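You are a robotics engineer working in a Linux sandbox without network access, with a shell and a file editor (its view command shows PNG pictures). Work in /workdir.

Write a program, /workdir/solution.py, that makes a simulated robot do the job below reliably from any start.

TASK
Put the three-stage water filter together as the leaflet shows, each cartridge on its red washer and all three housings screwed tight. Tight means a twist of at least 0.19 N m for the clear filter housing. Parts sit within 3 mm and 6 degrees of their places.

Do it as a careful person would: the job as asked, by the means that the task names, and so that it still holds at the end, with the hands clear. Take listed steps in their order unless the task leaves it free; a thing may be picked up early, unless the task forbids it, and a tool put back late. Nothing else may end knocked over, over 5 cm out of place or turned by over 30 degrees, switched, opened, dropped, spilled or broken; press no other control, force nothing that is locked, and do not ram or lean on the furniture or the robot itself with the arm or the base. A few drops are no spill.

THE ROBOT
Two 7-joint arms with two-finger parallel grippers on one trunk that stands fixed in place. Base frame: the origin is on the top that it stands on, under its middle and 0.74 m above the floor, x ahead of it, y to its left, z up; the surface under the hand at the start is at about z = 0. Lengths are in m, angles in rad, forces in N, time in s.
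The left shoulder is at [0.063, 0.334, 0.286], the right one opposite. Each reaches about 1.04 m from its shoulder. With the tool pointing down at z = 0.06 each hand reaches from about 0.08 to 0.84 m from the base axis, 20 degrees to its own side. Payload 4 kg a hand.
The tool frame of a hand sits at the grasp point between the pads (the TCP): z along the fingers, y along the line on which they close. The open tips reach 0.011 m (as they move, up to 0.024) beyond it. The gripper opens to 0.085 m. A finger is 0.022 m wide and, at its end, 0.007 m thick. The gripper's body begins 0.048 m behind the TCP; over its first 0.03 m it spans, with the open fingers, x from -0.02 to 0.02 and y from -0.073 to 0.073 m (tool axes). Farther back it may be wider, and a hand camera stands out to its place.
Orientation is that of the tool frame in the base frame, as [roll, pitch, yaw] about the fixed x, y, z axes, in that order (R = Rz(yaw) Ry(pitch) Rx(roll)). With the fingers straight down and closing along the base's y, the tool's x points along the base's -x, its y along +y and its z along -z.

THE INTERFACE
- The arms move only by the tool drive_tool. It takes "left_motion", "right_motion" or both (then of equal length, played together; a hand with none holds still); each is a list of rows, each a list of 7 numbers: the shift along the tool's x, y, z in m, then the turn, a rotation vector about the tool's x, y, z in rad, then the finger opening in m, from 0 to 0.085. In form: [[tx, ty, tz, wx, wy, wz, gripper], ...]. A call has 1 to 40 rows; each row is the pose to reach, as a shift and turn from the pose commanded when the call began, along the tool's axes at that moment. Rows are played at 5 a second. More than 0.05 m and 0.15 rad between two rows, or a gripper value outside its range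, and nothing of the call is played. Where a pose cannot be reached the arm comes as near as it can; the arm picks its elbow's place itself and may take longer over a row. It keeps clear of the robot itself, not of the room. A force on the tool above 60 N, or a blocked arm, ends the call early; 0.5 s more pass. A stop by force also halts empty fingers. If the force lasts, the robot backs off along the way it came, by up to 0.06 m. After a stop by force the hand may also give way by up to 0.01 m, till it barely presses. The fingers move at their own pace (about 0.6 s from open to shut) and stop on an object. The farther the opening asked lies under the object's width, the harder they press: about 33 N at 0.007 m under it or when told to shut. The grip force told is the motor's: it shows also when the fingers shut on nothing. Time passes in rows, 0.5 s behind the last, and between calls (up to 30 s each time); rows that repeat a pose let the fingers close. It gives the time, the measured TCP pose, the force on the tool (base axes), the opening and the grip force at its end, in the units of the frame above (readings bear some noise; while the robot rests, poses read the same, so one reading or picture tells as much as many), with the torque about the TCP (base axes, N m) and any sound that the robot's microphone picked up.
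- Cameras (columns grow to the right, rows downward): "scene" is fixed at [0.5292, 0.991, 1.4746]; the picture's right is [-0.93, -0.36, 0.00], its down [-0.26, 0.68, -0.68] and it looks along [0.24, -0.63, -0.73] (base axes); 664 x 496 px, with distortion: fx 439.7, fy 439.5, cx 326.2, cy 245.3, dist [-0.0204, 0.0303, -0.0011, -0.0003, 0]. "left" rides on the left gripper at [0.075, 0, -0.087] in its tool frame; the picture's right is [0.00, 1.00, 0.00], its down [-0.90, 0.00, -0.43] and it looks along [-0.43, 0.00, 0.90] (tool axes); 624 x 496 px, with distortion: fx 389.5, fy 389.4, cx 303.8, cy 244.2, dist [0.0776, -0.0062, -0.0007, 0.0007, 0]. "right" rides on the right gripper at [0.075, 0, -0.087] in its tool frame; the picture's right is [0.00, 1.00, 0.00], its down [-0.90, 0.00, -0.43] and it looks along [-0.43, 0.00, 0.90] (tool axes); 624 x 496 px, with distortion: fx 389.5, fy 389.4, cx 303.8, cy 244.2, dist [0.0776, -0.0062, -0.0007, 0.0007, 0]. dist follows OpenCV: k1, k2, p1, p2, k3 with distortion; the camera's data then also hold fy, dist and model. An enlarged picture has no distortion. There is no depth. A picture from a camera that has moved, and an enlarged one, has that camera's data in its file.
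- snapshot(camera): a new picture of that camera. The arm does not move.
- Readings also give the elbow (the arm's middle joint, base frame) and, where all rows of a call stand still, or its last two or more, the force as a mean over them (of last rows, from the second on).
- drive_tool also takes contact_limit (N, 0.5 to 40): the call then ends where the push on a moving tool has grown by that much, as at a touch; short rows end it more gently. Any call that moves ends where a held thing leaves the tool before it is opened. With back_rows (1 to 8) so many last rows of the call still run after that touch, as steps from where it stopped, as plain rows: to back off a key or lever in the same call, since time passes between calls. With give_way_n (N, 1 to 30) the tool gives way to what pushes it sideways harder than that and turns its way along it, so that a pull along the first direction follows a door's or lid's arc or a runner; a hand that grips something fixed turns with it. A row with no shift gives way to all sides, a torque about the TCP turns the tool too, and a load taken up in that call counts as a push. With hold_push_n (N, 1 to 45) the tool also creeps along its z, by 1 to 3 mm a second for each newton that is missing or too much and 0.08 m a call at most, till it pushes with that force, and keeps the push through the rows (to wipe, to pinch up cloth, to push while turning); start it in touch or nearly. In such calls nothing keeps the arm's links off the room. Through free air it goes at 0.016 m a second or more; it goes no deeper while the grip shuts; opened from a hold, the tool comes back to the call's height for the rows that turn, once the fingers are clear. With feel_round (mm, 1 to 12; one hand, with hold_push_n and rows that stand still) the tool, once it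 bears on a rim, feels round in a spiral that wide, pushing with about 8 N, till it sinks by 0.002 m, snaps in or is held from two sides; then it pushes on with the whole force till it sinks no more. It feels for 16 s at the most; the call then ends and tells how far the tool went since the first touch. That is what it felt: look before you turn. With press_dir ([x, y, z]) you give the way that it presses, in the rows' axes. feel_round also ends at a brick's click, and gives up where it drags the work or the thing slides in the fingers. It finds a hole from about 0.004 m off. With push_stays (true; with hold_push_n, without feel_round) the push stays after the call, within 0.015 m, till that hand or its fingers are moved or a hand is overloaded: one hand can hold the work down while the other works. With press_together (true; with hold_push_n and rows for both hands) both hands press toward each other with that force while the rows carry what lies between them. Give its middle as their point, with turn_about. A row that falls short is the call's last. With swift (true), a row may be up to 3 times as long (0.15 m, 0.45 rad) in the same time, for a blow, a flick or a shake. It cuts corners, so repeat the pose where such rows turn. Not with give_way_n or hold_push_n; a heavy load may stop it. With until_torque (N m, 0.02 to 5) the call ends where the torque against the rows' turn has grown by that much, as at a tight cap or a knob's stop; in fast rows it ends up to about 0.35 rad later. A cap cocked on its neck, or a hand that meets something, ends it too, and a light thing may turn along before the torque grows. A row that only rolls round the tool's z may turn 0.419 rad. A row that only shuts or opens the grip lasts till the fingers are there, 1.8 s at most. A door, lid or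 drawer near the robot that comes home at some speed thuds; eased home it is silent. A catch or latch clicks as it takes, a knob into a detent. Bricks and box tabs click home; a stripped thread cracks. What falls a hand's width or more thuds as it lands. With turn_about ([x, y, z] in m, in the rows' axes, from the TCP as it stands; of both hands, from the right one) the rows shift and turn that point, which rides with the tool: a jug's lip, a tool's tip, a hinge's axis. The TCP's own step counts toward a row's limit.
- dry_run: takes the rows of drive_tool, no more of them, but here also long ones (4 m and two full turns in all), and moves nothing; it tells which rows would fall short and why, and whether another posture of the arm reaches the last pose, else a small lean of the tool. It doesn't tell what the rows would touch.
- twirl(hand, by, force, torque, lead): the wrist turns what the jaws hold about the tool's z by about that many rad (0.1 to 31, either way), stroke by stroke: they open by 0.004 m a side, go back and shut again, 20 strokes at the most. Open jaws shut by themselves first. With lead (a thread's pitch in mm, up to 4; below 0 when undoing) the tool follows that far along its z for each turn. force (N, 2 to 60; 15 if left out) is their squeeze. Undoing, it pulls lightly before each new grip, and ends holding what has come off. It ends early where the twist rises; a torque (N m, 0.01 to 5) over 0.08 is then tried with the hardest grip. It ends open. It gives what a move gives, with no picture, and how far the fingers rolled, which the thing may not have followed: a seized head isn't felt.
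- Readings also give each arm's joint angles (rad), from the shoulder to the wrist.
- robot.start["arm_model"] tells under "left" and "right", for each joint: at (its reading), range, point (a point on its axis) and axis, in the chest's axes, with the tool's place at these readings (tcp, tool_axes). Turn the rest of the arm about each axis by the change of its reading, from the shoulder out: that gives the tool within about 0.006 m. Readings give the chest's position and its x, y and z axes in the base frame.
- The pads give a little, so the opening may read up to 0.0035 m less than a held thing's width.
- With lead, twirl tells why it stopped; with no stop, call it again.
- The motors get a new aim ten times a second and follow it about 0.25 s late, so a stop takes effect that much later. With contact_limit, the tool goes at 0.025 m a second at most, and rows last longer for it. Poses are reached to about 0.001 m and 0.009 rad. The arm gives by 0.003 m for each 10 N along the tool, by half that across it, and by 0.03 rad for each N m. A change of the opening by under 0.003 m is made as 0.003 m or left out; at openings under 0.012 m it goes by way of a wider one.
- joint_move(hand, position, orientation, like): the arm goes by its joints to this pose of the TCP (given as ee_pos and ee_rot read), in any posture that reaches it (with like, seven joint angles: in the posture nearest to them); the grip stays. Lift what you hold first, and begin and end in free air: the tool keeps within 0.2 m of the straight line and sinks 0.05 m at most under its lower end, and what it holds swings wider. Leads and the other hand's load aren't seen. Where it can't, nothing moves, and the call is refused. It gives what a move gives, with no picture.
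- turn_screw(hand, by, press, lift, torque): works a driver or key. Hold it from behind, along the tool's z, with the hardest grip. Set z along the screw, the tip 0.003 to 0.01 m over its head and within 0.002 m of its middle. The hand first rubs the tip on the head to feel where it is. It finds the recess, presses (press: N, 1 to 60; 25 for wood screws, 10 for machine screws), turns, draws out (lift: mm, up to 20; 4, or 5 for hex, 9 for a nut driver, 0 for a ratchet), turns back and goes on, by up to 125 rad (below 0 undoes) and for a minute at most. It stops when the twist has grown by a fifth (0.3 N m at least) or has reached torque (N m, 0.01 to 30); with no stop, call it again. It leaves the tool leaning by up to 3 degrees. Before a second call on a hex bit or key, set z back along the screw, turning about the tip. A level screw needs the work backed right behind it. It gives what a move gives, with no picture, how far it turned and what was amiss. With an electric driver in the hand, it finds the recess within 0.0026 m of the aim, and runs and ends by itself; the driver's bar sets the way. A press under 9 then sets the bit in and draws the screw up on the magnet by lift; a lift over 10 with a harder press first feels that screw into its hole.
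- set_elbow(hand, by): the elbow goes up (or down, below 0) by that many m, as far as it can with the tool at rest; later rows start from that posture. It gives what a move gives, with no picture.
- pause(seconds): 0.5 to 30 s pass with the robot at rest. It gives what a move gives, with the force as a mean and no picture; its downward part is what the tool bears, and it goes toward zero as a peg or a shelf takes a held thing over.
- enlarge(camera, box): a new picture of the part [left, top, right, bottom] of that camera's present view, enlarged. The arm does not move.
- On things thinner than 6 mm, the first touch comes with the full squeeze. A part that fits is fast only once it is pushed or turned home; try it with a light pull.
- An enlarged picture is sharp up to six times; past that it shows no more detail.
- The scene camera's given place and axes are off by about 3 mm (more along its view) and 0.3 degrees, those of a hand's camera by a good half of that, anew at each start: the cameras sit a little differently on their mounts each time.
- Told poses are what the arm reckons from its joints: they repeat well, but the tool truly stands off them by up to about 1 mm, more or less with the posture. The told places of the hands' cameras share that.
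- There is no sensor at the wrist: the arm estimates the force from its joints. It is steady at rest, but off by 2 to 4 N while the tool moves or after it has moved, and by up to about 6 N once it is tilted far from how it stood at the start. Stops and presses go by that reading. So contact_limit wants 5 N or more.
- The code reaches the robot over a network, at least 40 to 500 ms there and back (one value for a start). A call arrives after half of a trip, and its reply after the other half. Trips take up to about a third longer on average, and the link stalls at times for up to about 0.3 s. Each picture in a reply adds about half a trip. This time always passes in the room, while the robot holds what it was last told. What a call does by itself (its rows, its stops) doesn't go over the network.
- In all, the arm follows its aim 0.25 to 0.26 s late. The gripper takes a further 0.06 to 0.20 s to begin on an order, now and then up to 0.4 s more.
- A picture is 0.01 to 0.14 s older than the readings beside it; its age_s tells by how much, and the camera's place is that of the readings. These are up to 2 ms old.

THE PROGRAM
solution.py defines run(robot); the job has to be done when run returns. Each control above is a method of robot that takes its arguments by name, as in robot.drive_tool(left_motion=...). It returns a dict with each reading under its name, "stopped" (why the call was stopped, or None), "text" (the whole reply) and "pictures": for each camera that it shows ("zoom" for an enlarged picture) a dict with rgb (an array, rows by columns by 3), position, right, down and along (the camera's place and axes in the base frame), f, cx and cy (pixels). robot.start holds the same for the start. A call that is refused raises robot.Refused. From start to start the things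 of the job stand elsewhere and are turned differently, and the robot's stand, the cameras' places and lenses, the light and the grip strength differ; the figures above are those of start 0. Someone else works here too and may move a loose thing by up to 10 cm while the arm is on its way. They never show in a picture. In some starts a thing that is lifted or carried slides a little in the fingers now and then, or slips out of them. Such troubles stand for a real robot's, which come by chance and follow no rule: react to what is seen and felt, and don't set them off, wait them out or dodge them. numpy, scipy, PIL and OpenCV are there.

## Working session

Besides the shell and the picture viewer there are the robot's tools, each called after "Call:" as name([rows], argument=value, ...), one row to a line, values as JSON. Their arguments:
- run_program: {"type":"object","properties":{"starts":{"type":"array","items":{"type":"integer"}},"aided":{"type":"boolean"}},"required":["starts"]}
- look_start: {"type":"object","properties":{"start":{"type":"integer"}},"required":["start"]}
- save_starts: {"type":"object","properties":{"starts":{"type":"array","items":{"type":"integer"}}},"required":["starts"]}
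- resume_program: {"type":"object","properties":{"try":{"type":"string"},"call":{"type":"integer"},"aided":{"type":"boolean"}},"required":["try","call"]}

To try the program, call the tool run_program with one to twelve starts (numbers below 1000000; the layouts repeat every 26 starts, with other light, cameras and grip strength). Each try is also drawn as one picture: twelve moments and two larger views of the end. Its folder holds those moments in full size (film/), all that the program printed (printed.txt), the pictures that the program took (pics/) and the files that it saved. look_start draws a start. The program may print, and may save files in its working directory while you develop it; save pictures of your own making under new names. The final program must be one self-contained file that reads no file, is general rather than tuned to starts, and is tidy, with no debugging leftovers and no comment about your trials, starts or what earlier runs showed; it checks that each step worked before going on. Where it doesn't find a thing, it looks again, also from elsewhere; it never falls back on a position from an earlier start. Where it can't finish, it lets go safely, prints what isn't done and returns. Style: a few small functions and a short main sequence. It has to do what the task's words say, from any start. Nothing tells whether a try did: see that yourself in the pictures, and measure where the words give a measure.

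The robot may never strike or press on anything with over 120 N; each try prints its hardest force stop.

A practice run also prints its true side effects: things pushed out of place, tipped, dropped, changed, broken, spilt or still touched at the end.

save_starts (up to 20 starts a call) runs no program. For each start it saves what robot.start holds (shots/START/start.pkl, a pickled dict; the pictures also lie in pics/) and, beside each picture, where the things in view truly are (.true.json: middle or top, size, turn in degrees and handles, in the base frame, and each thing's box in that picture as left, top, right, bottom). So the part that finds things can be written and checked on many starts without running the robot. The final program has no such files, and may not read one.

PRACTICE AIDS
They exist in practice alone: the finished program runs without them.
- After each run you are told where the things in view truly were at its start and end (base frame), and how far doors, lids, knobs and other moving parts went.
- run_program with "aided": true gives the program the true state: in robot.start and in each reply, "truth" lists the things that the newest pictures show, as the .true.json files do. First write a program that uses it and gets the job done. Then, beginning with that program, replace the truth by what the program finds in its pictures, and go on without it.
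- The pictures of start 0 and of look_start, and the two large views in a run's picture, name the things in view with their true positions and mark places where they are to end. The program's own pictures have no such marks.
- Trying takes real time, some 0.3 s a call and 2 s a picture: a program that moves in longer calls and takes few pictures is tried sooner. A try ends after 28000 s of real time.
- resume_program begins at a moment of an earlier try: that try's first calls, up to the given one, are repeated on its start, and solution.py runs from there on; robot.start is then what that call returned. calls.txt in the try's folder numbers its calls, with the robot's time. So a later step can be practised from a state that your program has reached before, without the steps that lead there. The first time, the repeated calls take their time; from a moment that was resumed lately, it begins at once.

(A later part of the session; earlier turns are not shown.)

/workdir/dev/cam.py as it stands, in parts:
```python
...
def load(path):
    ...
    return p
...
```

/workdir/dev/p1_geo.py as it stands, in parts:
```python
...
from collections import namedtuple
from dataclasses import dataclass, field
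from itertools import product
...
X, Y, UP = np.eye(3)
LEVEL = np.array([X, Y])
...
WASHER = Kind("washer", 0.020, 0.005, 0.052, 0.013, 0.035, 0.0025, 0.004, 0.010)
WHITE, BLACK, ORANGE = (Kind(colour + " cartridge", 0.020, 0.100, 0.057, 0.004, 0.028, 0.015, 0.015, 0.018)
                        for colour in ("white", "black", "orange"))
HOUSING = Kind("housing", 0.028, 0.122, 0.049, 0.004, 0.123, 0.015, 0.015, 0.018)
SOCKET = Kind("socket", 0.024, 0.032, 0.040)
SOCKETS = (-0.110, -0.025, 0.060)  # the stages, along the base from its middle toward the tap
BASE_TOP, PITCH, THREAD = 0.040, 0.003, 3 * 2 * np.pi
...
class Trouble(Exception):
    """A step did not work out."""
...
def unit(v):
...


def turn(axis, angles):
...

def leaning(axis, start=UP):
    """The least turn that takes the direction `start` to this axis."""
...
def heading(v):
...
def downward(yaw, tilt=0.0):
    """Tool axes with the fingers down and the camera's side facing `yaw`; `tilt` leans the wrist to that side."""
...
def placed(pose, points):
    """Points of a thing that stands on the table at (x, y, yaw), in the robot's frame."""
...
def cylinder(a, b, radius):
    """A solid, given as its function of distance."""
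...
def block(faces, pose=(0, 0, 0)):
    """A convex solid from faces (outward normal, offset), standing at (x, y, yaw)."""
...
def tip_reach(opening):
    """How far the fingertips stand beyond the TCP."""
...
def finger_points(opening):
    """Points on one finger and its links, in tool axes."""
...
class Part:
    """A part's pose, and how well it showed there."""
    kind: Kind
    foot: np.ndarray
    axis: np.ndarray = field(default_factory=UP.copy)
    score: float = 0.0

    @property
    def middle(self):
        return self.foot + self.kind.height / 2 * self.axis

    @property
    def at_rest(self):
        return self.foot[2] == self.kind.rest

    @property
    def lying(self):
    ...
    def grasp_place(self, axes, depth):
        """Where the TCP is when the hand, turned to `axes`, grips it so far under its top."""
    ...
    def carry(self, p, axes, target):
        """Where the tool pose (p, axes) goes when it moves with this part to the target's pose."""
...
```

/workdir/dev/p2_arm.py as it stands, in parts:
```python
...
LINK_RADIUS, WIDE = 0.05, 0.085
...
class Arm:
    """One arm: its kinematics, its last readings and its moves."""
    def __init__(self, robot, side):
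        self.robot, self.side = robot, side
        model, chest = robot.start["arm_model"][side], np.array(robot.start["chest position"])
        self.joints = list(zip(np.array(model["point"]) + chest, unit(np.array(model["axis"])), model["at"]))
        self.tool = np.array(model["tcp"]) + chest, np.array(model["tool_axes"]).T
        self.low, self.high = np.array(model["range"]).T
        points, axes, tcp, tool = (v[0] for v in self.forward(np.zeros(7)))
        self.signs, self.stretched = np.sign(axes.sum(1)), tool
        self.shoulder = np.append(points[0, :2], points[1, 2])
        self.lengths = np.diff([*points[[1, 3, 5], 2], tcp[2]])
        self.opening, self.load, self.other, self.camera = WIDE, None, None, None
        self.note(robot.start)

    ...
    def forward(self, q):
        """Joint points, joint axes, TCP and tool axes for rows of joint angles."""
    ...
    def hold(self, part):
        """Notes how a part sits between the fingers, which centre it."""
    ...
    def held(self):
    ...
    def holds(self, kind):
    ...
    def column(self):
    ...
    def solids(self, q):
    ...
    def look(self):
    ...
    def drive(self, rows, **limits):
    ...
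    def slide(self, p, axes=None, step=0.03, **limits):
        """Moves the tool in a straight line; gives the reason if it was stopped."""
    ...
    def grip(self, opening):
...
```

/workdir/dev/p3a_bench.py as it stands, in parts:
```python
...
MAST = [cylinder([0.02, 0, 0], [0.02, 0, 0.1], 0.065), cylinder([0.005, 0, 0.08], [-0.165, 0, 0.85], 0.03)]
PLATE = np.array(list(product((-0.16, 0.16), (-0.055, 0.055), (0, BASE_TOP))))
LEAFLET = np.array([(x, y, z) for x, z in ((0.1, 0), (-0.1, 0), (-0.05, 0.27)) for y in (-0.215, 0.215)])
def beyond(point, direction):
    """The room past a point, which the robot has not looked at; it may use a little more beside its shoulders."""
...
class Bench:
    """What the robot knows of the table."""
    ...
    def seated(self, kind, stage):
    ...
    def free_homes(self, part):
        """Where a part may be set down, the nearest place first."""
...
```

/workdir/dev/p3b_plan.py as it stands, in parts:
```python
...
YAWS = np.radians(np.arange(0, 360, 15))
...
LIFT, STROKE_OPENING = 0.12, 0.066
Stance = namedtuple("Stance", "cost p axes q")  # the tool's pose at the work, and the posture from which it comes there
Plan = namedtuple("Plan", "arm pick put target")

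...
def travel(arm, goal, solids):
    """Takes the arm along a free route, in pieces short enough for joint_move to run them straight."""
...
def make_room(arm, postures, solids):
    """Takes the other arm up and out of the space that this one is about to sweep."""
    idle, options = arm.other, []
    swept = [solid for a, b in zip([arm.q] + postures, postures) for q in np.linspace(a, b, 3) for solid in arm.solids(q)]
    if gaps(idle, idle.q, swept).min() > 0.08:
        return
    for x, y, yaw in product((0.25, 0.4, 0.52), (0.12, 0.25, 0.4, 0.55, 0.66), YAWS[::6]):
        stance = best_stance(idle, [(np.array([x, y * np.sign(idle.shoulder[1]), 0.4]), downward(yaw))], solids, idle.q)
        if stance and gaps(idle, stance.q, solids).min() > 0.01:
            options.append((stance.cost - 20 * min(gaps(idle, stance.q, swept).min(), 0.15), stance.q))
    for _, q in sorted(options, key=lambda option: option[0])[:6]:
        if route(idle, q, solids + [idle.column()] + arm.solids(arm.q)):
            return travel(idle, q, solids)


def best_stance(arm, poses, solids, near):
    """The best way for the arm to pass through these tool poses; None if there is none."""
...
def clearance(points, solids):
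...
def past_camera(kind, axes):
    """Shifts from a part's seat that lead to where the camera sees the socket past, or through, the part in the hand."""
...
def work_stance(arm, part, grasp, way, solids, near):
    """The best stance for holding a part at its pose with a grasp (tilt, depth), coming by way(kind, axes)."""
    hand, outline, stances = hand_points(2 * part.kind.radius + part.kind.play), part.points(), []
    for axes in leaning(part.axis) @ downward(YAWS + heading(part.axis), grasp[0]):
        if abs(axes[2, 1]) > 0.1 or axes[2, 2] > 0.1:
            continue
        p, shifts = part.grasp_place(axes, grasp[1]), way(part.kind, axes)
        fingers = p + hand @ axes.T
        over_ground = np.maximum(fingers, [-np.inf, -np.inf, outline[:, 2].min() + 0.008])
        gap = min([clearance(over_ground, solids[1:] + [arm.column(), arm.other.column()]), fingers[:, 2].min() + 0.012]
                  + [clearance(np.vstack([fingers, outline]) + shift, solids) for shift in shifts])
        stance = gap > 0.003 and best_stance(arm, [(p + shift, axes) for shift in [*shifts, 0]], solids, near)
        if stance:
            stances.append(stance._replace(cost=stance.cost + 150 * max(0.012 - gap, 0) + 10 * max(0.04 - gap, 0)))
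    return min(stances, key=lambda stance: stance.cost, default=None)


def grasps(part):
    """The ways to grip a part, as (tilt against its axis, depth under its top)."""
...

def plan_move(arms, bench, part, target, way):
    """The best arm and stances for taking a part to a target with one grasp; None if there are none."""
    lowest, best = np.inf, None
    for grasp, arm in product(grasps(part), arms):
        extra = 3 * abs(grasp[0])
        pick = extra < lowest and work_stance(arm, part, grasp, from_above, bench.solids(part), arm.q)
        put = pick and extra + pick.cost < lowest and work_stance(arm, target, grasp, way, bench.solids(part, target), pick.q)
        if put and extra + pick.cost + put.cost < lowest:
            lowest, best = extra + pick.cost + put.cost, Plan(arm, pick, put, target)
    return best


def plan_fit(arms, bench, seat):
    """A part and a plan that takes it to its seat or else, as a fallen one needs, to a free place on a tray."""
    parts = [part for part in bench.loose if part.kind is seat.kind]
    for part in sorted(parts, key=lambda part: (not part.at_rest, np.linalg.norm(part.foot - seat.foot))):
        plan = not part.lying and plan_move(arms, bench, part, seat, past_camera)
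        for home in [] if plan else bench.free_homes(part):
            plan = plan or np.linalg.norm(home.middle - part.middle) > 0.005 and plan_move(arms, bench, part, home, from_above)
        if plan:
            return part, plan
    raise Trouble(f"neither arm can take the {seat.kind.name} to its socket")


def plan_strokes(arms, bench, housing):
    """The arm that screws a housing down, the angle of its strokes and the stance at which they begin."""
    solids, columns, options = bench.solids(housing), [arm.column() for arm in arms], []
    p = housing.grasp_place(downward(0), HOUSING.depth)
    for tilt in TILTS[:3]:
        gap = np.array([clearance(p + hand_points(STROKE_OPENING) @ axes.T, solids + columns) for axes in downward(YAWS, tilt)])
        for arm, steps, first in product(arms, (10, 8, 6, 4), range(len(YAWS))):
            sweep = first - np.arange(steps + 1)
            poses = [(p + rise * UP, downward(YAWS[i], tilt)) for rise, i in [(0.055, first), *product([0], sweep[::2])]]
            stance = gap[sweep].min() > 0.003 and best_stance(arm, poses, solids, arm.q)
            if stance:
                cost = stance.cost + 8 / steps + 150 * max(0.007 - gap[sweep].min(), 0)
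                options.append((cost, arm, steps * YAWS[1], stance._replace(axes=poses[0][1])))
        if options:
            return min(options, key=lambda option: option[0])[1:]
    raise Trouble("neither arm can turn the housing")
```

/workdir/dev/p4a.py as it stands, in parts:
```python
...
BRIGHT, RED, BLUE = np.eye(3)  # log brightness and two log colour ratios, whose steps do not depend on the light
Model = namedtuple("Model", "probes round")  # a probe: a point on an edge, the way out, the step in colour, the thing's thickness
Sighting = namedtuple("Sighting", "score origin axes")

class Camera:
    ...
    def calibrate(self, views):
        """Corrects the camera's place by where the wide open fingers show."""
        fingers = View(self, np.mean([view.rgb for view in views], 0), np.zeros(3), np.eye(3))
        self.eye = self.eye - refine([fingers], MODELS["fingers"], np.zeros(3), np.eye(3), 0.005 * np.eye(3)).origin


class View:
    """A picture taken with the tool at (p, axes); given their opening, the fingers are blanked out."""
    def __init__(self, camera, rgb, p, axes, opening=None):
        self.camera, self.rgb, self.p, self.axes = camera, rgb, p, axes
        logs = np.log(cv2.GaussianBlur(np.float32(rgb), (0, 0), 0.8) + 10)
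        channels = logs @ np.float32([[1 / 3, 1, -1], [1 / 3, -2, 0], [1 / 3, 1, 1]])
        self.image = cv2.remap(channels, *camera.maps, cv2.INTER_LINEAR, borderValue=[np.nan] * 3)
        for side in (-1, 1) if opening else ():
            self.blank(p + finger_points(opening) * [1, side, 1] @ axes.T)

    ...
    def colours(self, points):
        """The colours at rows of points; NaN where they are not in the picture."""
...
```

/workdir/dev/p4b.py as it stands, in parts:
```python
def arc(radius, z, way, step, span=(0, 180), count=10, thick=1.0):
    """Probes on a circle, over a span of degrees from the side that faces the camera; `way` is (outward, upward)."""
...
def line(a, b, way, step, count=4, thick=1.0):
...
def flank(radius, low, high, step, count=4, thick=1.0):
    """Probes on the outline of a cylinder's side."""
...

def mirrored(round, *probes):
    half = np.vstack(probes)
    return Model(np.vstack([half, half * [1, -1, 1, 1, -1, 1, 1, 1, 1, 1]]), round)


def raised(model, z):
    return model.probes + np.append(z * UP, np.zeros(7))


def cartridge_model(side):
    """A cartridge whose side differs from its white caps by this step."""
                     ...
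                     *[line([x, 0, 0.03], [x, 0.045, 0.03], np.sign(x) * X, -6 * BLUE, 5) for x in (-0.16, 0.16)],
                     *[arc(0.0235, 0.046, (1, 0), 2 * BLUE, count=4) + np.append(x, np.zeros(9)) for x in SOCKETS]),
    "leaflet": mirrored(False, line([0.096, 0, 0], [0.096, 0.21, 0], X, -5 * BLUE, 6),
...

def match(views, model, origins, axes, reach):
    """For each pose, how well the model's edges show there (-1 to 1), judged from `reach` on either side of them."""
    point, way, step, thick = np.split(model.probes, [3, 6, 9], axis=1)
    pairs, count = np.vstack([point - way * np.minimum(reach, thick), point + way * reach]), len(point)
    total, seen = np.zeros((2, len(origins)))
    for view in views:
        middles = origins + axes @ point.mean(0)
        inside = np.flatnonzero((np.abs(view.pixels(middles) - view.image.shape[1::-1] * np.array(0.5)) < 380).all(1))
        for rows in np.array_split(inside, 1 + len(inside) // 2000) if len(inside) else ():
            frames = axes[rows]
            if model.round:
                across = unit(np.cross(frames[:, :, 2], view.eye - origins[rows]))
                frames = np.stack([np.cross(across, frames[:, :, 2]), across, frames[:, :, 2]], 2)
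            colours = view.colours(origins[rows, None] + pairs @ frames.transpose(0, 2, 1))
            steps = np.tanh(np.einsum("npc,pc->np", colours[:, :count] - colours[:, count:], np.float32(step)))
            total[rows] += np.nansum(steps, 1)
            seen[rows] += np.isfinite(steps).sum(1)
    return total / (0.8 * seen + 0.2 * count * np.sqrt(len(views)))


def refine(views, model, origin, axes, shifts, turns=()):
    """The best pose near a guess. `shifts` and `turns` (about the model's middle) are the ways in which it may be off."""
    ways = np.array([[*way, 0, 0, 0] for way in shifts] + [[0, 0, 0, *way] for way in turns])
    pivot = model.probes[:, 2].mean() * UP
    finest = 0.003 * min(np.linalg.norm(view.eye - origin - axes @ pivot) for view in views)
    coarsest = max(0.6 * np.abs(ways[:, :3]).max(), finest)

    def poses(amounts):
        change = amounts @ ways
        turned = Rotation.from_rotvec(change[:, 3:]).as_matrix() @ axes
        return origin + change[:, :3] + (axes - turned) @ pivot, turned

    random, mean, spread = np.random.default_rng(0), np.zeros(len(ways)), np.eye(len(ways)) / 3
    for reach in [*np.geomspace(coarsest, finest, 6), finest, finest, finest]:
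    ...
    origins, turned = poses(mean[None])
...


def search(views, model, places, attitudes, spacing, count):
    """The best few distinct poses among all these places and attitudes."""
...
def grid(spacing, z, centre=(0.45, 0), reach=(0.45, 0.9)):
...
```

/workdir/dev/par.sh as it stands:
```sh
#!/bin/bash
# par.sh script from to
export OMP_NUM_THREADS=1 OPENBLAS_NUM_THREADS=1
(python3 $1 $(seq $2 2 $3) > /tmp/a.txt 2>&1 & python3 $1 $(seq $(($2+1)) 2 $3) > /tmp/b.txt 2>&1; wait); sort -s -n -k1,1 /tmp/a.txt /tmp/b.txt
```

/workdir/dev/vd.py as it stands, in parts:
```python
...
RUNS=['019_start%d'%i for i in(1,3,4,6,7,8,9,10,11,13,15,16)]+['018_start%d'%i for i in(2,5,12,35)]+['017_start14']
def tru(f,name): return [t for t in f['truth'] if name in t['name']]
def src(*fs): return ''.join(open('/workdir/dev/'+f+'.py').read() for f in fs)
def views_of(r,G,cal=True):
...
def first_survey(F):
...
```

```bash
cd /workdir/dev; python3 - <<'E'
s=open('p3b_plan.py').read()
s=s.replace('''        over_ground = np.maximum(fingers, [-np.inf, -np.inf, outline[:, 2].min() + 0.008])
        gap = min([clearance(over_ground, solids[1:] + [arm.column(), arm.other.column()]), fingers[:, 2].min() + 0.012]
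''','''        off_ground = fingers + np.outer(np.clip(outline[:, 2].min() + 0.012 - fingers[:, 2], 0, 0.016), UP)
        gap = min([clearance(off_ground, solids + [arm.column(), arm.other.column()])]
''')
a=s.index('def plan_move');b=s.index('def plan_strokes')
s=s[:a]+'''def plan_move(arms, bench, part, target, way):
    """The best arm and stances for taking a part to a target with one grasp; None if there are none."""
    lowest, best = np.inf, None
    for grasp, arm in product(grasps(part), arms):
        extra = 3 * abs(grasp[0])
        pick = extra < lowest and work_stance(arm, part, grasp, from_above, bench.solids(part), arm.q)
        put = pick and extra + pick.cost < lowest and work_stance(arm, target, grasp, way, bench.solids(part, target), pick.q)
        if put and extra + pick.cost + put.cost < lowest:
            lowest, best = extra + pick.cost + put.cost, Plan(arm, part, target, pick, put)
    return best


def plan_fit(arms, bench, seat):
    """A plan that takes a part to its seat or else, as a toppled one needs, to a free place on its tray."""
    parts = sorted((part for part in bench.loose if part.kind is seat.kind),
                   key=lambda part: (not part.at_rest, np.linalg.norm(part.foot - seat.foot)))
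    moves = [(part, seat, past_camera) for part in parts if not part.lying]
    moves += [(part, home, from_above) for part in parts[::-1] for home in bench.free_homes(part)]
    for move in moves:
        plan = plan_move(arms, bench, *move)
        if plan:
            return plan
    raise Trouble(f"neither arm can take the {seat.kind.name} to its socket")


'''+s[b:]
s=s.replace('namedtuple("Plan", "arm pick put target")','namedtuple("Plan", "arm part target pick put")')
open('p3b_plan.py','w').write(s)

s=open('p4a.py').read()
s=s.replace('''        self.camera, self.rgb, self.p, self.axes = camera, rgb, p, axes
''','''        self.camera, self.rgb, self.p, self.axes, self.opening = camera, rgb, p, axes, opening
''').replace('''    @property
    def eye(self):''','''    def fresh(self):
        return View(self.camera, self.rgb, self.p, self.axes, self.opening)

    @property
    def eye(self):''')
open('p4a.py','w').write(s)

s=open('p4b.py').read()
a=s.index('def raised');b=s.index('def match')
s=s[:a]+'''def cartridge_model(side, lying):
    """A cartridge whose side differs from its white caps by this step."""
    pale = 2 * BRIGHT - 5 * BLUE
    bands = [arc(r, z, (-up, up), side, (0, 80), 3, 0.004) for r, z, up in ((0.0194, 0.0066, -1), (0.02, 0.0916, 1)) if side.any()]
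    if lying:
        ends = [arc(0.0195, z, (0, up), pale, count=6, thick=0.004) for z, up in ((0, -1), (0.1, 1))]
        return mirrored(True, flank(0.0194, 0.01, 0.09, pale + side, 8), *ends, *bands)
    return mirrored(True, arc(0.0064, 0.0983, (-1, 0), 3 * BRIGHT, count=16), arc(0.02, 0.0984, (1, 0.5), pale, (80, 180), 8),
                    arc(0.02, 0, (1, -1), pale, (0, 80), 4, 0.002), flank(0.0194, 0.01, 0.09, pale + side, 6), *bands)


TINT = 7 * BLUE - 2 * BRIGHT
SIDES = {WHITE: 0 * BLUE, BLACK: -4 * BRIGHT, ORANGE: -2 * BLUE - 2 * BRIGHT}
UPRIGHT = {
    WASHER: mirrored(True, arc(0.0202, 0.0005, (1, 0), 2 * RED, (0, 90), 8), arc(0.0202, 0.003, (1, 0), 2 * RED, (90, 180), 8),
                     arc(0.006, 0.003, (-1, 0), 2 * RED, count=3)),
    HOUSING: mirrored(True, arc(0.028, 0.002, (1, -1), TINT, (0, 90), 8, 0.002), arc(0.0272, 0.0116, (-1, 1), 7 * BLUE, (0, 70), 5, 0.002),
                      arc(0.028, 0.0815, (0.3, -2), 7 * BLUE, (0, 75), 12), arc(0.0275, 0.1135, (-0.3, 2), 7 * BLUE, (0, 75), 12),
                      flank(0.0276, 0.084, 0.112, TINT, 4, 0.002), arc(0.0277, 0.1135, (1, 0.5), TINT, (80, 180), 12, 0.002)),
    SOCKET: mirrored(True, arc(0.0235, 0.001, (1, 0), 2 * BLUE, (0, 90), 6, 0.003), arc(0.0225, 0.0102, (1, 0), 2 * BLUE, (90, 180), 6, 0.003),
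                     arc(0.0063, 0.0117, (1, 0), -2 * BLUE, (0, 90), 3), arc(0.0063, 0.0272, (1, 0), -2 * BLUE, (90, 180), 3)),
    **{kind: cartridge_model(side, False) for kind, side in SIDES.items()}}
LYING = {**UPRIGHT, **{kind: cartridge_model(side, True) for kind, side in SIDES.items()}}
FIXTURES = {
    "base": mirrored(False, line([-0.15, 0.055, 0.03], [0.15, 0.055, 0.03], Y, -6 * BLUE, 8),
                     *[line([x, 0, 0.03], [x, 0.045, 0.03], np.sign(x) * X, -6 * BLUE, 5) for x in (-0.16, 0.16)],
                     *[shifted(arc(0.0235, 0.046, (1, 0), 2 * BLUE, count=4), x * X) for x in SOCKETS]),
    "leaflet": mirrored(False, line([0.096, 0, 0], [0.096, 0.21, 0], X, -5 * BLUE, 6),
                        line([0.096, 0.21, 0], [0.023, 0.21, 0.13], Y, -5 * BLUE, 8))}
FINGERS = mirrored(False, line([0.011, 0.0435, 0.0087], [0.011, 0.0485, 0.0087], X + UP / 2, -2 * BRIGHT),
                   line([0.007, 0.0425, 0.0112], [-0.007, 0.0425, 0.0112], -Y, -2 * BRIGHT),
                   line([-0.0106, 0.0425, 0.005], [-0.0106, 0.0425, -0.022], -Y, -2 * BRIGHT))


'''+s[b:]
s=s.replace('''def mirrored(''','''def shifted(probes, shift):
    return probes + np.append(shift, np.zeros(7))


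def mirrored(''')
s=s.replace('''def refine(views, model, origin, axes, shifts, turns=()):
    """The best pose near a guess. `shifts` and `turns` (about the model's middle) are the ways in which it may be off."""
    ways = np.array([[*way, 0, 0, 0] for way in shifts] + [[0, 0, 0, *way] for way in turns])
    pivot = model.probes[:, 2].mean() * UP
''','''def refine(views, model, origin, axes, shifts, turns=(), pivot=0 * UP):
    """The best pose near a guess. `shifts` and `turns` (about a point of the model) are the ways in which it may be off."""
    ways = np.array([[*way, 0, 0, 0] for way in shifts] + [[0, 0, 0, *way] for way in turns])
''')
open('p4b.py','w').write(s)
s=open('p4a.py').read().replace('MODELS["fingers"]','FINGERS');open('p4a.py','w').write(s)
E
cat > p4c.py <<'E'


def find_fixture(views, name, known=None):
    """The (x, y, yaw) of the base or the leaflet; it is looked for near its known pose, if there is one."""
    places, yaws = (grid(0.018, 0), YAWS) if known is None else (grid(0.018, 0, known[:2], (0.15, 0.15)), known[2] + YAWS[:7] - YAWS[3])
    starts = search(views, FIXTURES[name], places, turn(UP, np.append(yaws, yaws + YAWS[1] / 2)), 0.018, 6)
    best = max((refine(views, FIXTURES[name], *start, 0.018 * LEVEL, [0.1 * UP]) for start in starts), key=lambda seen: seen.score)
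    if best.score < 0.3:
        raise Trouble(f"the {name} is not in sight")
    return np.append(best.origin[:2], heading(best.axes[:, 0]))


def examine(views, part, shifts, turns=(), pivot=None):
    """A part's best pose near its supposed one; the turns are about its middle, or so far over its foot."""
    pivot = part.kind.height / 2 if pivot is None else pivot
    seen = refine(views, (LYING if part.lying else UPRIGHT)[part.kind], part.foot, leaning(part.axis), shifts, turns, pivot * UP)
    return Part(part.kind, seen.origin, seen.axes[:, 2], seen.score)


def at_rest(views, kind, place, shift):
    return examine(views, Part(kind, np.append(place[:2], kind.rest)), shift * LEVEL)


def anyhow(views, part, shift):
    """A part's pose near a guess: at rest on its tray, unless it shows clearly better in some other way."""
    free = examine(views, part, shift * np.eye(3), shift / max(part.kind.height / 2, 0.03) * leaning(part.axis).T[:2])
    standing = at_rest(views, part.kind, free.foot, shift)
    return standing if standing.score > 0.85 * free.score and not free.lying else free


def colour_fits(views, part):
    """Whether a cartridge has the right step in colour from its cap to its side."""
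    steps = [np.full(3, np.nan)]
    for view in views:
        side = np.cross(np.cross(part.axis, unit(view.eye - part.middle)), part.axis)
        if np.linalg.norm(side) > 0.2:
            cap, wall = view.colours(part.foot + np.array([[[0.0965, 0.019], [0.065, 0.02]]]) @ [part.axis, unit(side)])[0]
            steps.append(wall - cap)
    bright, _, blue = np.ma.median(np.ma.masked_invalid(steps), 0).filled(0)
    return part.kind not in SIDES or part.kind is (ORANGE if blue < -0.4 else BLACK if bright < -0.8 else WHITE)


def fallen_guesses(views, last):
    """Poses in which a part may have come down, near where it was last known to be."""
    kind, guesses = last.kind, [last]
    if kind is WASHER:
        heights, attitudes = (0.002, BASE_TOP, WASHER.seat + 0.008), [np.eye(3)]
    else:
        heights, attitudes = [kind.radius + 0.006], turn(UP, np.radians(np.arange(0, 360, 10))) @ turn(Y, np.pi / 2)
    for z in heights:
        for foot, axes in search(views, LYING[kind], grid(0.007, z, last.foot[:2], (0.35, 0.35)), attitudes, 0.007, 5):
            guess = Part(kind, foot, axes[:, 2])
            backward = kind in SIDES and (guess.middle - last.foot) @ guess.axis < 0
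            guesses.append(Part(kind, foot + kind.height * guess.axis, -guess.axis) if backward else guess)
    return guesses


def find_part(views, kind, known):
    """The part of this kind that shows best: standing on its tray or else fallen near one of the known ones."""
    sure, least = (0.33, 0.2) if kind is HOUSING else (0.55, 0.35)
    places = search(views, UPRIGHT[kind], grid(0.005, kind.rest), [np.eye(3)], 0.005, 5)
    seen = [at_rest(views, kind, place, 0.005) for place, _ in places]
    if all(part.score < sure or not colour_fits(views, part) for part in seen):
        seen += [anyhow(views, guess, 0.01) for last in known for guess in fallen_guesses(views, last)]
    seen = [part for part in seen if part.score > least and colour_fits(views, part)]
    if not seen:
        raise Trouble(f"a {kind.name} is not in sight")
    return max(seen, key=lambda part: part.score)


def read_bench(views, bench):
    """Finds the base, the leaflet and all loose parts; each is taken out of the pictures once it is found."""
    def blank(points):
        for view in views:
            view.blank(points)

    views, loose = [view.fresh() for view in views], []
    bench.base, bench.leaflet = find_fixture(views, "base", bench.base), find_fixture(views, "leaflet", bench.leaflet)
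    for points in [placed(bench.leaflet, LEAFLET)] + [bench.seated(*step).points(0.003) for step in bench.fitted]:
        blank(points)
    for kind, _ in (step for step in STEPS if step not in bench.fitted):
        if kind is HOUSING:
            blank(placed(bench.base, 1.03 * PLATE))
        missing = [part for part in bench.loose if part.kind is kind
                   and all(np.linalg.norm(part.foot - other.foot) > 0.01 for other in loose)]
        loose.append(find_part(views, kind, missing))
        blank(loose[-1].points(0.003))
    bench.loose, bench.homes = loose, bench.homes or [replace(part) for part in loose]


def find_stack(view, bench, stage, added=()):
    """Corrects the base's place by a close view of a socket with all that stands on it, and checks that all is there."""
    stack = bench.stack(stage) + list(added)
    top = [part for part in stack if part.kind.height > 0.05] or stack[-1:]
    probes = [shifted(UPRIGHT[part.kind].probes, part.foot[2] * UP) for part in top]
    seen = refine([view], Model(np.vstack(probes), True), stack[0].foot * [1, 1, 0], np.eye(3), 0.006 * LEVEL)
    if seen.score < 0.25:
        raise Trouble(f"the {stack[-1].kind.name} of stage {stage + 1} is not in its place")
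    bench.base[:2] += (seen.origin - stack[0].foot)[:2]
E
cat > p5_task.py <<'E'


# ---------------------------------------------------------------- the job

ATTEMPTS = 6
LOOKOUTS = [(0.5, 0.1), (0.5, -0.1), (0.45, 0.33), (0.45, -0.33), (0.25, 0.0)]


def look_round(arm, place, solids):
    """Pictures of the table from high over a place, with the hand rolled to four sides."""
    stance = best_stance(arm, [(np.array([max(place[0], 0.25), place[1], 0.39]), downward(0))], MAST, arm.q)
    if not stance:
        return []
    rolls = np.sort((stance.q[6] + YAWS[::6] + np.pi) % (2 * np.pi) - np.pi).clip(-2.9, 2.9)[::1 if arm.q[6] < 0 else -1]
    make_room(arm, [stance.q], solids)
    travel(arm, np.append(stance.q[:6], rolls[0]), solids)
    views = [arm.look()]
    for roll in rolls[1:]:
        arm.roll((roll - arm.q[6]) * arm.signs[6])
        views.append(arm.look())
    return views


def survey(arms, bench):
    """Looks over the middle of the table and past both ends of the base, and from more places while something is missing."""
    high, views = MAST + [block([[0, 0, 1, 0.28]])], []
    sides = [solid for arm in arms for solid in beyond(max(0.33, arm.p @ arm.outward + 0.1) * arm.outward, arm.outward)]
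    for arm in sorted(arms, key=lambda arm: abs(arm.p[1])):
        arm.grip(WIDE)
        views += look_round(arm, 0.33 * X + 0.19 * arm.outward, bench.solids() if bench.homes else high + sides)
        arm.camera.calibrate(views[-4:])
    ends = placed(find_fixture(views, "base", bench.base), np.outer([-0.3, 0.3], X))[:, :2]
    for places in [ends] + [[place] for place in LOOKOUTS]:
        for place in places:
            arm = arms[int(place[1] < 0)]
            if np.linalg.norm(arm.p[:2] - place) > 0.2 or places is not ends:
                views += look_round(arm, place, bench.solids() if bench.homes else high)
        try:
            return read_bench(views, bench)
        except Trouble as trouble:
            missing = trouble
    raise missing


def glide(arm, p, axes=None):
    stopped = arm.slide(p, axes)
    if stopped:
        raise Trouble(f"the {arm.side} hand was stopped ({stopped})")


def lower(arm, p):
    """Lowers the hand till it is there or touches something; gives the height that it fell short by."""
    arm.slide(p, step=0.004, contact_limit=8)
    return arm.p[2] - p[2]


def approach(bench, plan):
    """Brings the open hand just over the part; gives the pose for gripping it, or None if it lies otherwise than planned."""
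    arm, part, kind = plan.arm, plan.part, plan.part.kind
    planned, views = replace(part), []
    make_room(arm, [plan.pick.q, plan.put.q], bench.solids())
    arm.grip(2 * kind.radius + kind.play)
    travel(arm, plan.pick.q, bench.solids())
    for shift in (0.01, 0.005):
        views.append(arm.look())
        seen = anyhow(views, part, shift)
        if seen.score < (0.15 if kind is HOUSING else 0.3):
            raise Trouble(f"the {kind.name} is no longer where it was")
        part.foot, part.axis = seen.foot, seen.axis
        if np.linalg.norm(part.middle - planned.middle) > 0.012 or part.axis @ planned.axis < 0.98 or planned.at_rest > part.at_rest:
            return None
        p, axes = planned.carry(plan.pick.p, plan.pick.axes, part)
        rise = part.points()[:, 2].max() + 0.012 - (p + finger_points(arm.opening) @ axes.T)[:, 2].min()
        glide(arm, p + rise * UP, axes)
    return p


def pick(arm, bench, part, p):
    kind = part.kind
    short = lower(arm, p)
    if short > (0.003 if part.at_rest or kind is WASHER else 0.008):
        tips = [arm.p + arm.axes @ [0, side * (arm.opening / 2 + 0.005), tip_reach(arm.opening)] for side in (-1, 1)]
        bench.bumps += [cylinder(tip * [1, 1, 0], tip + 0.005 * UP, 0.008) for tip in tips]
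        raise Trouble(f"the fingers do not get round the {kind.name}")
    if short > 0.001 and not part.at_rest:
        glide(arm, arm.p + 0.002 * UP)
    arm.grip(2 * kind.radius - 0.012)
    if not arm.holds(kind):
        raise Trouble(f"the fingers missed the {kind.name}")
    arm.hold(part)
    glide(arm, arm.p + LIFT * UP)


def peek(arm, bench, stance, stage):
    """Measures how far the part has slid and swung in the fingers, and where its socket is."""
    kind = arm.load.kind
    glide(arm, stance.p + past_camera(kind, stance.axes)[-1], stance.axes)
    view = arm.look()
    swing = [] if kind is WASHER else [0.04 * arm.axes[:, 1]]
    arm.hold(examine([view], arm.held(), [0.005 * UP], swing, kind.height - kind.depth))
    find_stack(view, bench, stage)


def put(arm, part, target):
    """Sets the held part down, feeling for the way in if it stands up on something, and lets go."""
    kind = part.kind
    p, axes = arm.held().carry(arm.p, arm.axes, target)
    for rise in (kind.entry, kind.entry - 0.003):
        glide(arm, p + rise * UP, axes)
    if lower(arm, p - 0.002 * UP) > 0.010 and arm.holds(kind):
        arm.drive([[0] * 6 + [arm.opening]] * 3, hold_push_n=10, feel_round=4, press_dir=(-UP @ arm.axes).tolist())
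    if arm.p[2] - p[2] > 0.012 or not arm.holds(kind):
        raise Trouble(f"the {kind.name} does not go into its place")
    arm.grip(2 * kind.radius + kind.play)
    arm.load, part.foot, part.axis = None, target.foot, target.axis
    glide(arm, arm.p + 0.09 * UP)


def deliver(bench, plan, stage):
    """Takes the held part to its target; if that fails, it goes back to where it came from."""
    arm, part = plan.arm, plan.part
    try:
        travel(arm, plan.put.q, bench.solids(part))
        if stage is not None:
            peek(arm, bench, plan.put, stage)
        put(arm, part, plan.target if stage is None else bench.seated(part.kind, stage))
    except Trouble:
        if arm.holds(part.kind):
            arm.slide(arm.p + max(arm.forward(plan.put.q)[2][0, 2] - arm.p[2], 0) * UP)
            travel(arm, plan.pick.q, bench.solids(part))
            put(arm, part, part)
        raise


def fit(arms, bench, kind, stage):
    """Puts a part of this kind on a socket."""
    for _ in range(ATTEMPTS):
        seat = bench.seated(kind, stage)
        plan = plan_fit(arms, bench, seat)
        p = approach(bench, plan)
        if p is None:
            continue
        pick(plan.arm, bench, plan.part, p)
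        deliver(bench, plan, stage if plan.target is seat else None)
        if plan.target is seat:
            find_stack(plan.arm.look(), bench, stage, [plan.part])
            bench.loose.remove(plan.part)
            bench.fitted.append((kind, stage))
            bench.bumps.clear()
            return
    raise Trouble(f"the {kind.name} does not get to its socket")


def stroke(arm, angle, down, step):
    """Grips the housing, turns it by this angle at most and lets go; gives the angle turned and whether it came tight."""
    start, twists, tight = arm.axes, [], False
    arm.grip(2 * HOUSING.radius - 0.012)
    stopped = arm.roll(angle, down, step, PITCH, until_torque=0.45)
    while stopped and not tight and len(twists) < 8:
        arm.roll(0.03, down, lead=PITCH)
        twists.append(arm.twist)
        tight = arm.twist > 0.55 or sum(twists[-3:]) > 3 * 0.38
    arm.grip(STROKE_OPENING)
    return Rotation.from_matrix(start.T @ arm.axes).as_rotvec() @ down if stopped else angle, tight


def screw(arms, bench, stage):
    """Screws a housing down, stroke by stroke, till it is tight."""
    arm, angle, stance = plan_strokes(arms, bench, bench.seated(HOUSING, stage))
    make_room(arm, [stance.q], bench.solids())
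    arm.grip(STROKE_OPENING)
    travel(arm, stance.q, bench.solids())
    find_stack(arm.look(), bench, stage)
    p, down = bench.seated(HOUSING, stage).grasp_place(downward(0), HOUSING.depth), -stance.axes[2]
    glide(arm, p + 0.04 * UP, stance.axes)
    if lower(arm, p) > 0.003:
        raise Trouble("the fingers do not get round the housing")
    turned, tight, fastest = 0.0, False, 0.4 if down[2] > 0.999 else 0.14
    while not tight and turned < 2 * THREAD:
        done, tight = stroke(arm, angle, down, fastest if turned + angle < THREAD - 0.5 else 0.14)
        turned += done
        if not tight:
            arm.roll(-done, down, fastest, PITCH)
    glide(arm, arm.p + 0.07 * UP)
    if not tight:
        raise Trouble("the housing does not come tight")
    bench.tight.append(stage)


def withdraw(arms):
    """Lets go of what a hand still holds, once it stands on something, and raises both hands."""
    for arm in arms:
        if arm.load and arm.holds(arm.load.kind):
            lower(arm, arm.p - arm.held().points()[:, 2].min() * UP)
        if arm.load or arm.width - arm.opening > 0.003:
            arm.grip(min(arm.opening + 0.03, WIDE))
        arm.load = None
        arm.slide(arm.p + max(0.33 - arm.p[2], 0) * UP)


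def persist(step, arms, bench, *details):
    """Does a step; after any trouble the robot draws back, looks at the table anew and tries again."""
    for _ in range(ATTEMPTS - 1):
        try:
            return step(arms, bench, *details)
        except Trouble as trouble:
            print(f"Trying again: {trouble}.")
            withdraw(arms)
            survey(arms, bench)
    step(arms, bench, *details)


def run(robot):
    arms, bench = [Arm(robot, "left"), Arm(robot, "right")], Bench()
    arms[0].other, arms[1].other = arms[::-1]
    try:
        withdraw(arms)
        survey(arms, bench)
        for kind, stage in STEPS:
            persist(fit, arms, bench, kind, stage)
            if kind is HOUSING:
                persist(screw, arms, bench, stage)
        print("The filter is assembled.")
    except (Trouble, robot.Refused) as trouble:
        undone = [f"fitting the {kind.name} of stage {stage + 1}" for kind, stage in STEPS if (kind, stage) not in bench.fitted]
        undone += [f"tightening stage {stage + 1}" for stage in range(3) if stage not in bench.tight]
        print(f"Giving up: {trouble}. Not done: {', '.join(undone)}.")
    withdraw(arms)
E
sed -i 's/from dataclasses import dataclass, field/from dataclasses import dataclass, field, replace/' p1_geo.py
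sed -i 's/        self.robot, self.side = robot, side$/        self.robot, self.side, self.outward = robot, side, Y if side == "left" else -Y/' p2_arm.py
sed -i 's/np.array(\[x, y \* np.sign(idle.shoulder\[1\]), 0.4\])/x * X + y * idle.outward + 0.4 * UP/' p3b_plan.py
cat > build.sh <<'E'
#!/bin/bash
cd /workdir/dev; cat p1_geo.py p2_arm.py p3a_bench.py p3b_plan.py p4a.py p4b.py p4c.py p5_task.py "$@" > /workdir/solution.py; wc -l /workdir/solution.py
E
chmod +x build.sh; grep -n "outward" p2_arm.py p3b_plan.py
```

```text
p2_arm.py:21:        self.robot, self.side, self.outward = robot, side, Y if side == "left" else -Y
p3b_plan.py:67:        stance = best_stance(idle, [(x * X + y * idle.outward + 0.4 * UP, downward(yaw))], solids, idle.q)
```

```bash
cd /workdir/dev; python3 - <<'E'
s=open('p4a.py').read()
s=s.replace('''Model = namedtuple("Model", "probes round")  # a probe: a point on an edge, the way out, the step in colour, the thing's thickness
''','''CLEAR, FAINT = 0.55, 0.3  # scores of a model that surely shows, and of one that hardly does
# Each probe of a model is a point on an edge, the way out across it, the step in colour there and the thing's thickness.
Model = namedtuple("Model", "probes round gain")
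''')
open('p4a.py','w').write(s)
s=open('p4b.py').read()
s=s.replace('''def mirrored(round, *probes):''','''def mirrored(round, *probes, gain=1.0):''').replace("1, 1, 1, 1, 1]]), round)","1, 1, 1, 1, 1]]), round, gain)")
s=s.replace("arc(0.0277, 0.1135, (1, 0.5), TINT, (80, 180), 12, 0.002)),","arc(0.0277, 0.1135, (1, 0.5), TINT, (80, 180), 12, 0.002), gain=1.5),")
s=s.replace("return total / (0.8","return model.gain * total / (0.8").replace("show there (-1 to 1), judged","show there (up to about 1), judged")
s=s.replace('''def shifted(probes, shift):
    return probes + np.append(shift, np.zeros(7))


''','').replace("shifted(arc(0.0235, 0.046, (1, 0), 2 * BLUE, count=4), x * X)","arc(0.0235, 0.046, (1, 0), 2 * BLUE, count=4) + np.append(x, np.zeros(9))")
open('p4b.py','w').write(s)
s=open('p4c.py').read()
s=s.replace("    if best.score < 0.3:","    if best.score < FAINT:").replace("    sure, least = (0.33, 0.2) if kind is HOUSING else (0.55, 0.35)\n","").replace("< sure","< CLEAR").replace("> least","> FAINT")
s=s[:s.index('def find_stack')]+'''def confirm(view, bench, part, tolerance):
    """Checks that a part shows on the base where it is supposed to, and corrects the base's place by it."""
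    seen = examine([view], part, 0.006 * LEVEL)
    if seen.score < FAINT or np.linalg.norm(seen.foot - part.foot) > tolerance:
        raise Trouble(f"the {part.kind.name} is not in its place")
    bench.base[:2] += (seen.foot - part.foot)[:2]
'''
open('p4c.py','w').write(s)
s=open('p5_task.py').read()
s=s.replace("if seen.score < (0.15 if kind is HOUSING else 0.3):","if seen.score < FAINT:")
s=s.replace('''    arm.hold(part)
    glide(arm, arm.p + LIFT * UP)
''','''    arm.hold(part)
''')
s=s.replace("    find_stack(view, bench, stage)\n","    confirm(view, bench, bench.stack(stage)[-1], 0.012)\n")
s=s.replace("find_stack(plan.arm.look(), bench, stage, [plan.part])","confirm(plan.arm.look(), bench, plan.part, 0.004)")
s=s.replace("find_stack(arm.look(), bench, stage)","confirm(arm.look(), bench, bench.seated(HOUSING, stage), 0.012)")
s=s.replace('''    try:
        travel(arm, plan.put.q''','''    try:
        glide(arm, arm.p + LIFT * UP)
        travel(arm, plan.put.q''')
s=s.replace('''            put(arm, part, part)
        raise''','''            put(arm, part, part)
        elif arm.load:
            part.foot, part.axis = arm.held().foot, arm.held().axis
        raise''')
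open('p5_task.py','w').write(s)
E
cat > vd2.py <<'E'
from vd import *
exec(src('p1_geo','p2_arm','p3a_bench','p3b_plan','p4a','p4b','p4c','p5_task'))
def kind_of(t):
    n=t['name']
    return WASHER if 'washer' in n else HOUSING if 'filter housing' in n else {'white':WHITE,'black':BLACK,'orange':ORANGE}[n.split()[0]] if ' cartridge' in n else None
def tparts(f): return [Part(kind_of(t),np.array([*t['centre'][:2],t['foot_top_z'][0]])) for t in f['truth'] if kind_of(t)]
def tpose(fs,name,d=0):
    t=[t for f in fs for t in tru(f,name)][0];return np.array([*t['centre'][:2],np.radians(t['yaw']+d)])
rng=np.random.default_rng(0)
E
cat > w1.py <<'E'
from vd2 import *
for n in map(int,sys.argv[1:]):
    F=first_survey(views_of(RUNS[n],globals()));b=Bench();t=time.time()
    try:read_bench([f['view'] for f in F],b)
    except Trouble as e:print(n,'TROUBLE',e);continue
    T=[p for f in F for p in tparts(f)]
    d=lambda a,c:np.r_[(a-c)[:2]*1e3,np.degrees((a[2]-c[2]+np.pi)%(2*np.pi)-np.pi)].round(1)
    print(n,len(F),f'{time.time()-t:.0f}s',d(b.base,tpose(F,'base')),d(b.leaflet,tpose(F,'leaflet',-90)),' '.join(f"{p.kind.name[:2]} {min(np.linalg.norm((p.foot-q.foot)[:2]) for q in T if q.kind is p.kind)*1e3:.1f}/{p.score:.2f}" for p in b.loose),flush=True)
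E
time ./par.sh w1.py 0 16
```

```text
0 12 41s [ 0.7 -0.3  0.6] [0.5 0.2 0.7] wa 0.1/0.74 wa 0.6/0.73 wa 0.6/0.72 wh 0.6/0.82 bl 0.7/0.83 or 0.4/0.94 ho 0.5/0.74 ho 0.5/0.66 ho 0.2/0.65
1 12 40s [-0.4  0.4  0.7] [-0.5 -0.3  0.8] wa 1.4/0.65 wa 1.0/0.64 wa 1.1/0.63 wh 1.5/0.80 bl 1.2/0.75 or 1.6/0.85 ho 1.1/0.78 ho 0.2/0.69 ho 0.5/0.69
2 12 36s [-1.  -0.4  0.4] [-0.6  0.7 -0.1] wa 0.6/0.75 wa 0.8/0.74 wa 0.9/0.71 wh 0.5/0.84 bl 1.1/0.80 or 0.8/0.91 ho 1.1/0.74 ho 0.1/0.72 ho 0.8/0.62
3 12 36s [ 0.5  0.4 -0.3] [-0.6 -1.5 -0.1] wa 0.3/0.77 wa 0.4/0.76 wa 0.9/0.73 wh 0.5/0.86 bl 0.8/0.81 or 0.7/0.93 ho 1.2/0.79 ho 0.8/0.78 ho 0.2/0.76
4 12 38s [ 0.2  0.3 -0. ] [ 0.4  0.2 -0.3] wa 0.9/0.79 wa 0.4/0.77 wa 0.8/0.76 wh 0.3/0.87 bl 0.6/0.73 or 0.4/0.96 ho 2.0/1.01 ho 1.0/0.99 ho 0.5/0.86
5 12 38s [-0.3  0.9 -0.6] [-1.1 -1.7 -0.1] wa 0.7/0.73 wa 1.0/0.72 wa 1.0/0.70 wh 0.3/0.84 bl 0.3/0.82 or 0.2/0.93 ho 0.8/0.83 ho 0.9/0.75 ho 0.4/0.74
6 12 41s [ 0.3 -0.8  0.1] [-0.9 -2.4  0.4] wa 1.2/0.71 wa 1.7/0.70 wa 1.5/0.68 wh 0.3/0.83 bl 0.9/0.78 or 1.1/0.91 ho 1.7/0.60 ho 2.4/0.58 ho 1.8/0.52
7 12 40s [-0.3 -0.1 -0.2] [-0.6  0.7  0.3] wa 0.4/0.69 wa 0.3/0.68 wa 0.3/0.66 wh 0.8/0.83 bl 0.1/0.80 or 0.6/0.90 ho 0.5/0.82 ho 0.5/0.75 ho 0.2/0.73
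8 12 40s [-0.7  0.6 -0.3] [-1.2 -1.7 -0.2] wa 0.4/0.73 wa 0.3/0.72 wa 0.4/0.71 wh 0.5/0.83 bl 0.6/0.82 or 0.7/0.87 ho 1.6/0.91 ho 1.5/0.87 ho 1.1/0.75
9 12 41s [-1.  -0.1  0.5] [-1.3  3.9  0.1] wa 0.7/0.73 wa 0.9/0.70 wa 0.9/0.70 wh 0.2/0.81 bl 0.4/0.77 or 0.5/0.90 ho 0.8/0.88 ho 1.0/0.80 ho 1.2/0.75
10 12 40s [-0.1 -0.2 -0.4] [-0.2  0.4  0.5] wa 0.4/0.73 wa 0.9/0.72 wa 0.3/0.72 wh 0.1/0.83 bl 0.3/0.79 or 0.7/0.92 ho 0.4/0.75 ho 0.1/0.73 ho 1.2/0.73
11 12 42s [-1.7  1.6 -0.1] [-2.4 -0.9 -0.4] wa 2.1/0.72 wa 1.0/0.70 wa 1.5/0.69 wh 1.0/0.81 bl 1.2/0.80 or 0.6/0.92 ho 1.8/0.73 ho 1.0/0.66 ho 2.3/0.65
12 12 41s [-0.  -0.3  0.2] [ 0.2 -1.4  0.1] wa 0.8/0.77 wa 1.3/0.74 wa 0.8/0.74 wh 0.9/0.85 bl 0.8/0.78 or 1.2/0.93 ho 0.6/0.84 ho 0.7/0.79 ho 0.3/0.74
13 16 56s [ 0.2  0.2 -0.2] [-0.2  1.2 -0.5] wa 0.5/0.68 wa 0.1/0.66 wa 0.7/0.65 wh 0.5/0.78 bl 0.4/0.68 or 0.3/0.94 ho 0.2/0.89 ho 0.1/0.81 ho 0.4/0.79
14 8 29s [ 0.   0.5 -0.6] [ 0.3  0.7 -0.3] wa 1.0/0.76 wa 1.2/0.73 wa 1.5/0.67 wh 1.1/0.73 bl 1.4/0.70 or 1.7/0.94 ho 0.9/0.91 ho 1.0/0.92 ho 0.8/0.84
15 12 43s [ 0.7 -0.4  0.1] [0.5 0.9 0.3] wa 0.2/0.75 wa 0.8/0.74 wa 0.8/0.73 wh 0.6/0.89 bl 0.7/0.82 or 0.8/0.92 ho 0.9/0.82 ho 0.7/0.74 ho 0.7/0.70
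16 8 29s [-0.3 -0.3 -0.4] [-0.1  1.2  0.1] wa 0.1/0.80 wa 0.1/0.78 wa 0.4/0.76 wh 0.3/0.92 bl 0.2/0.88 or 0.3/0.95 ho 0.8/0.85 ho 1.5/0.78 ho 1.3/0.74
real	5m42.276s
user	10m43.741s
sys	0m28.657s
```

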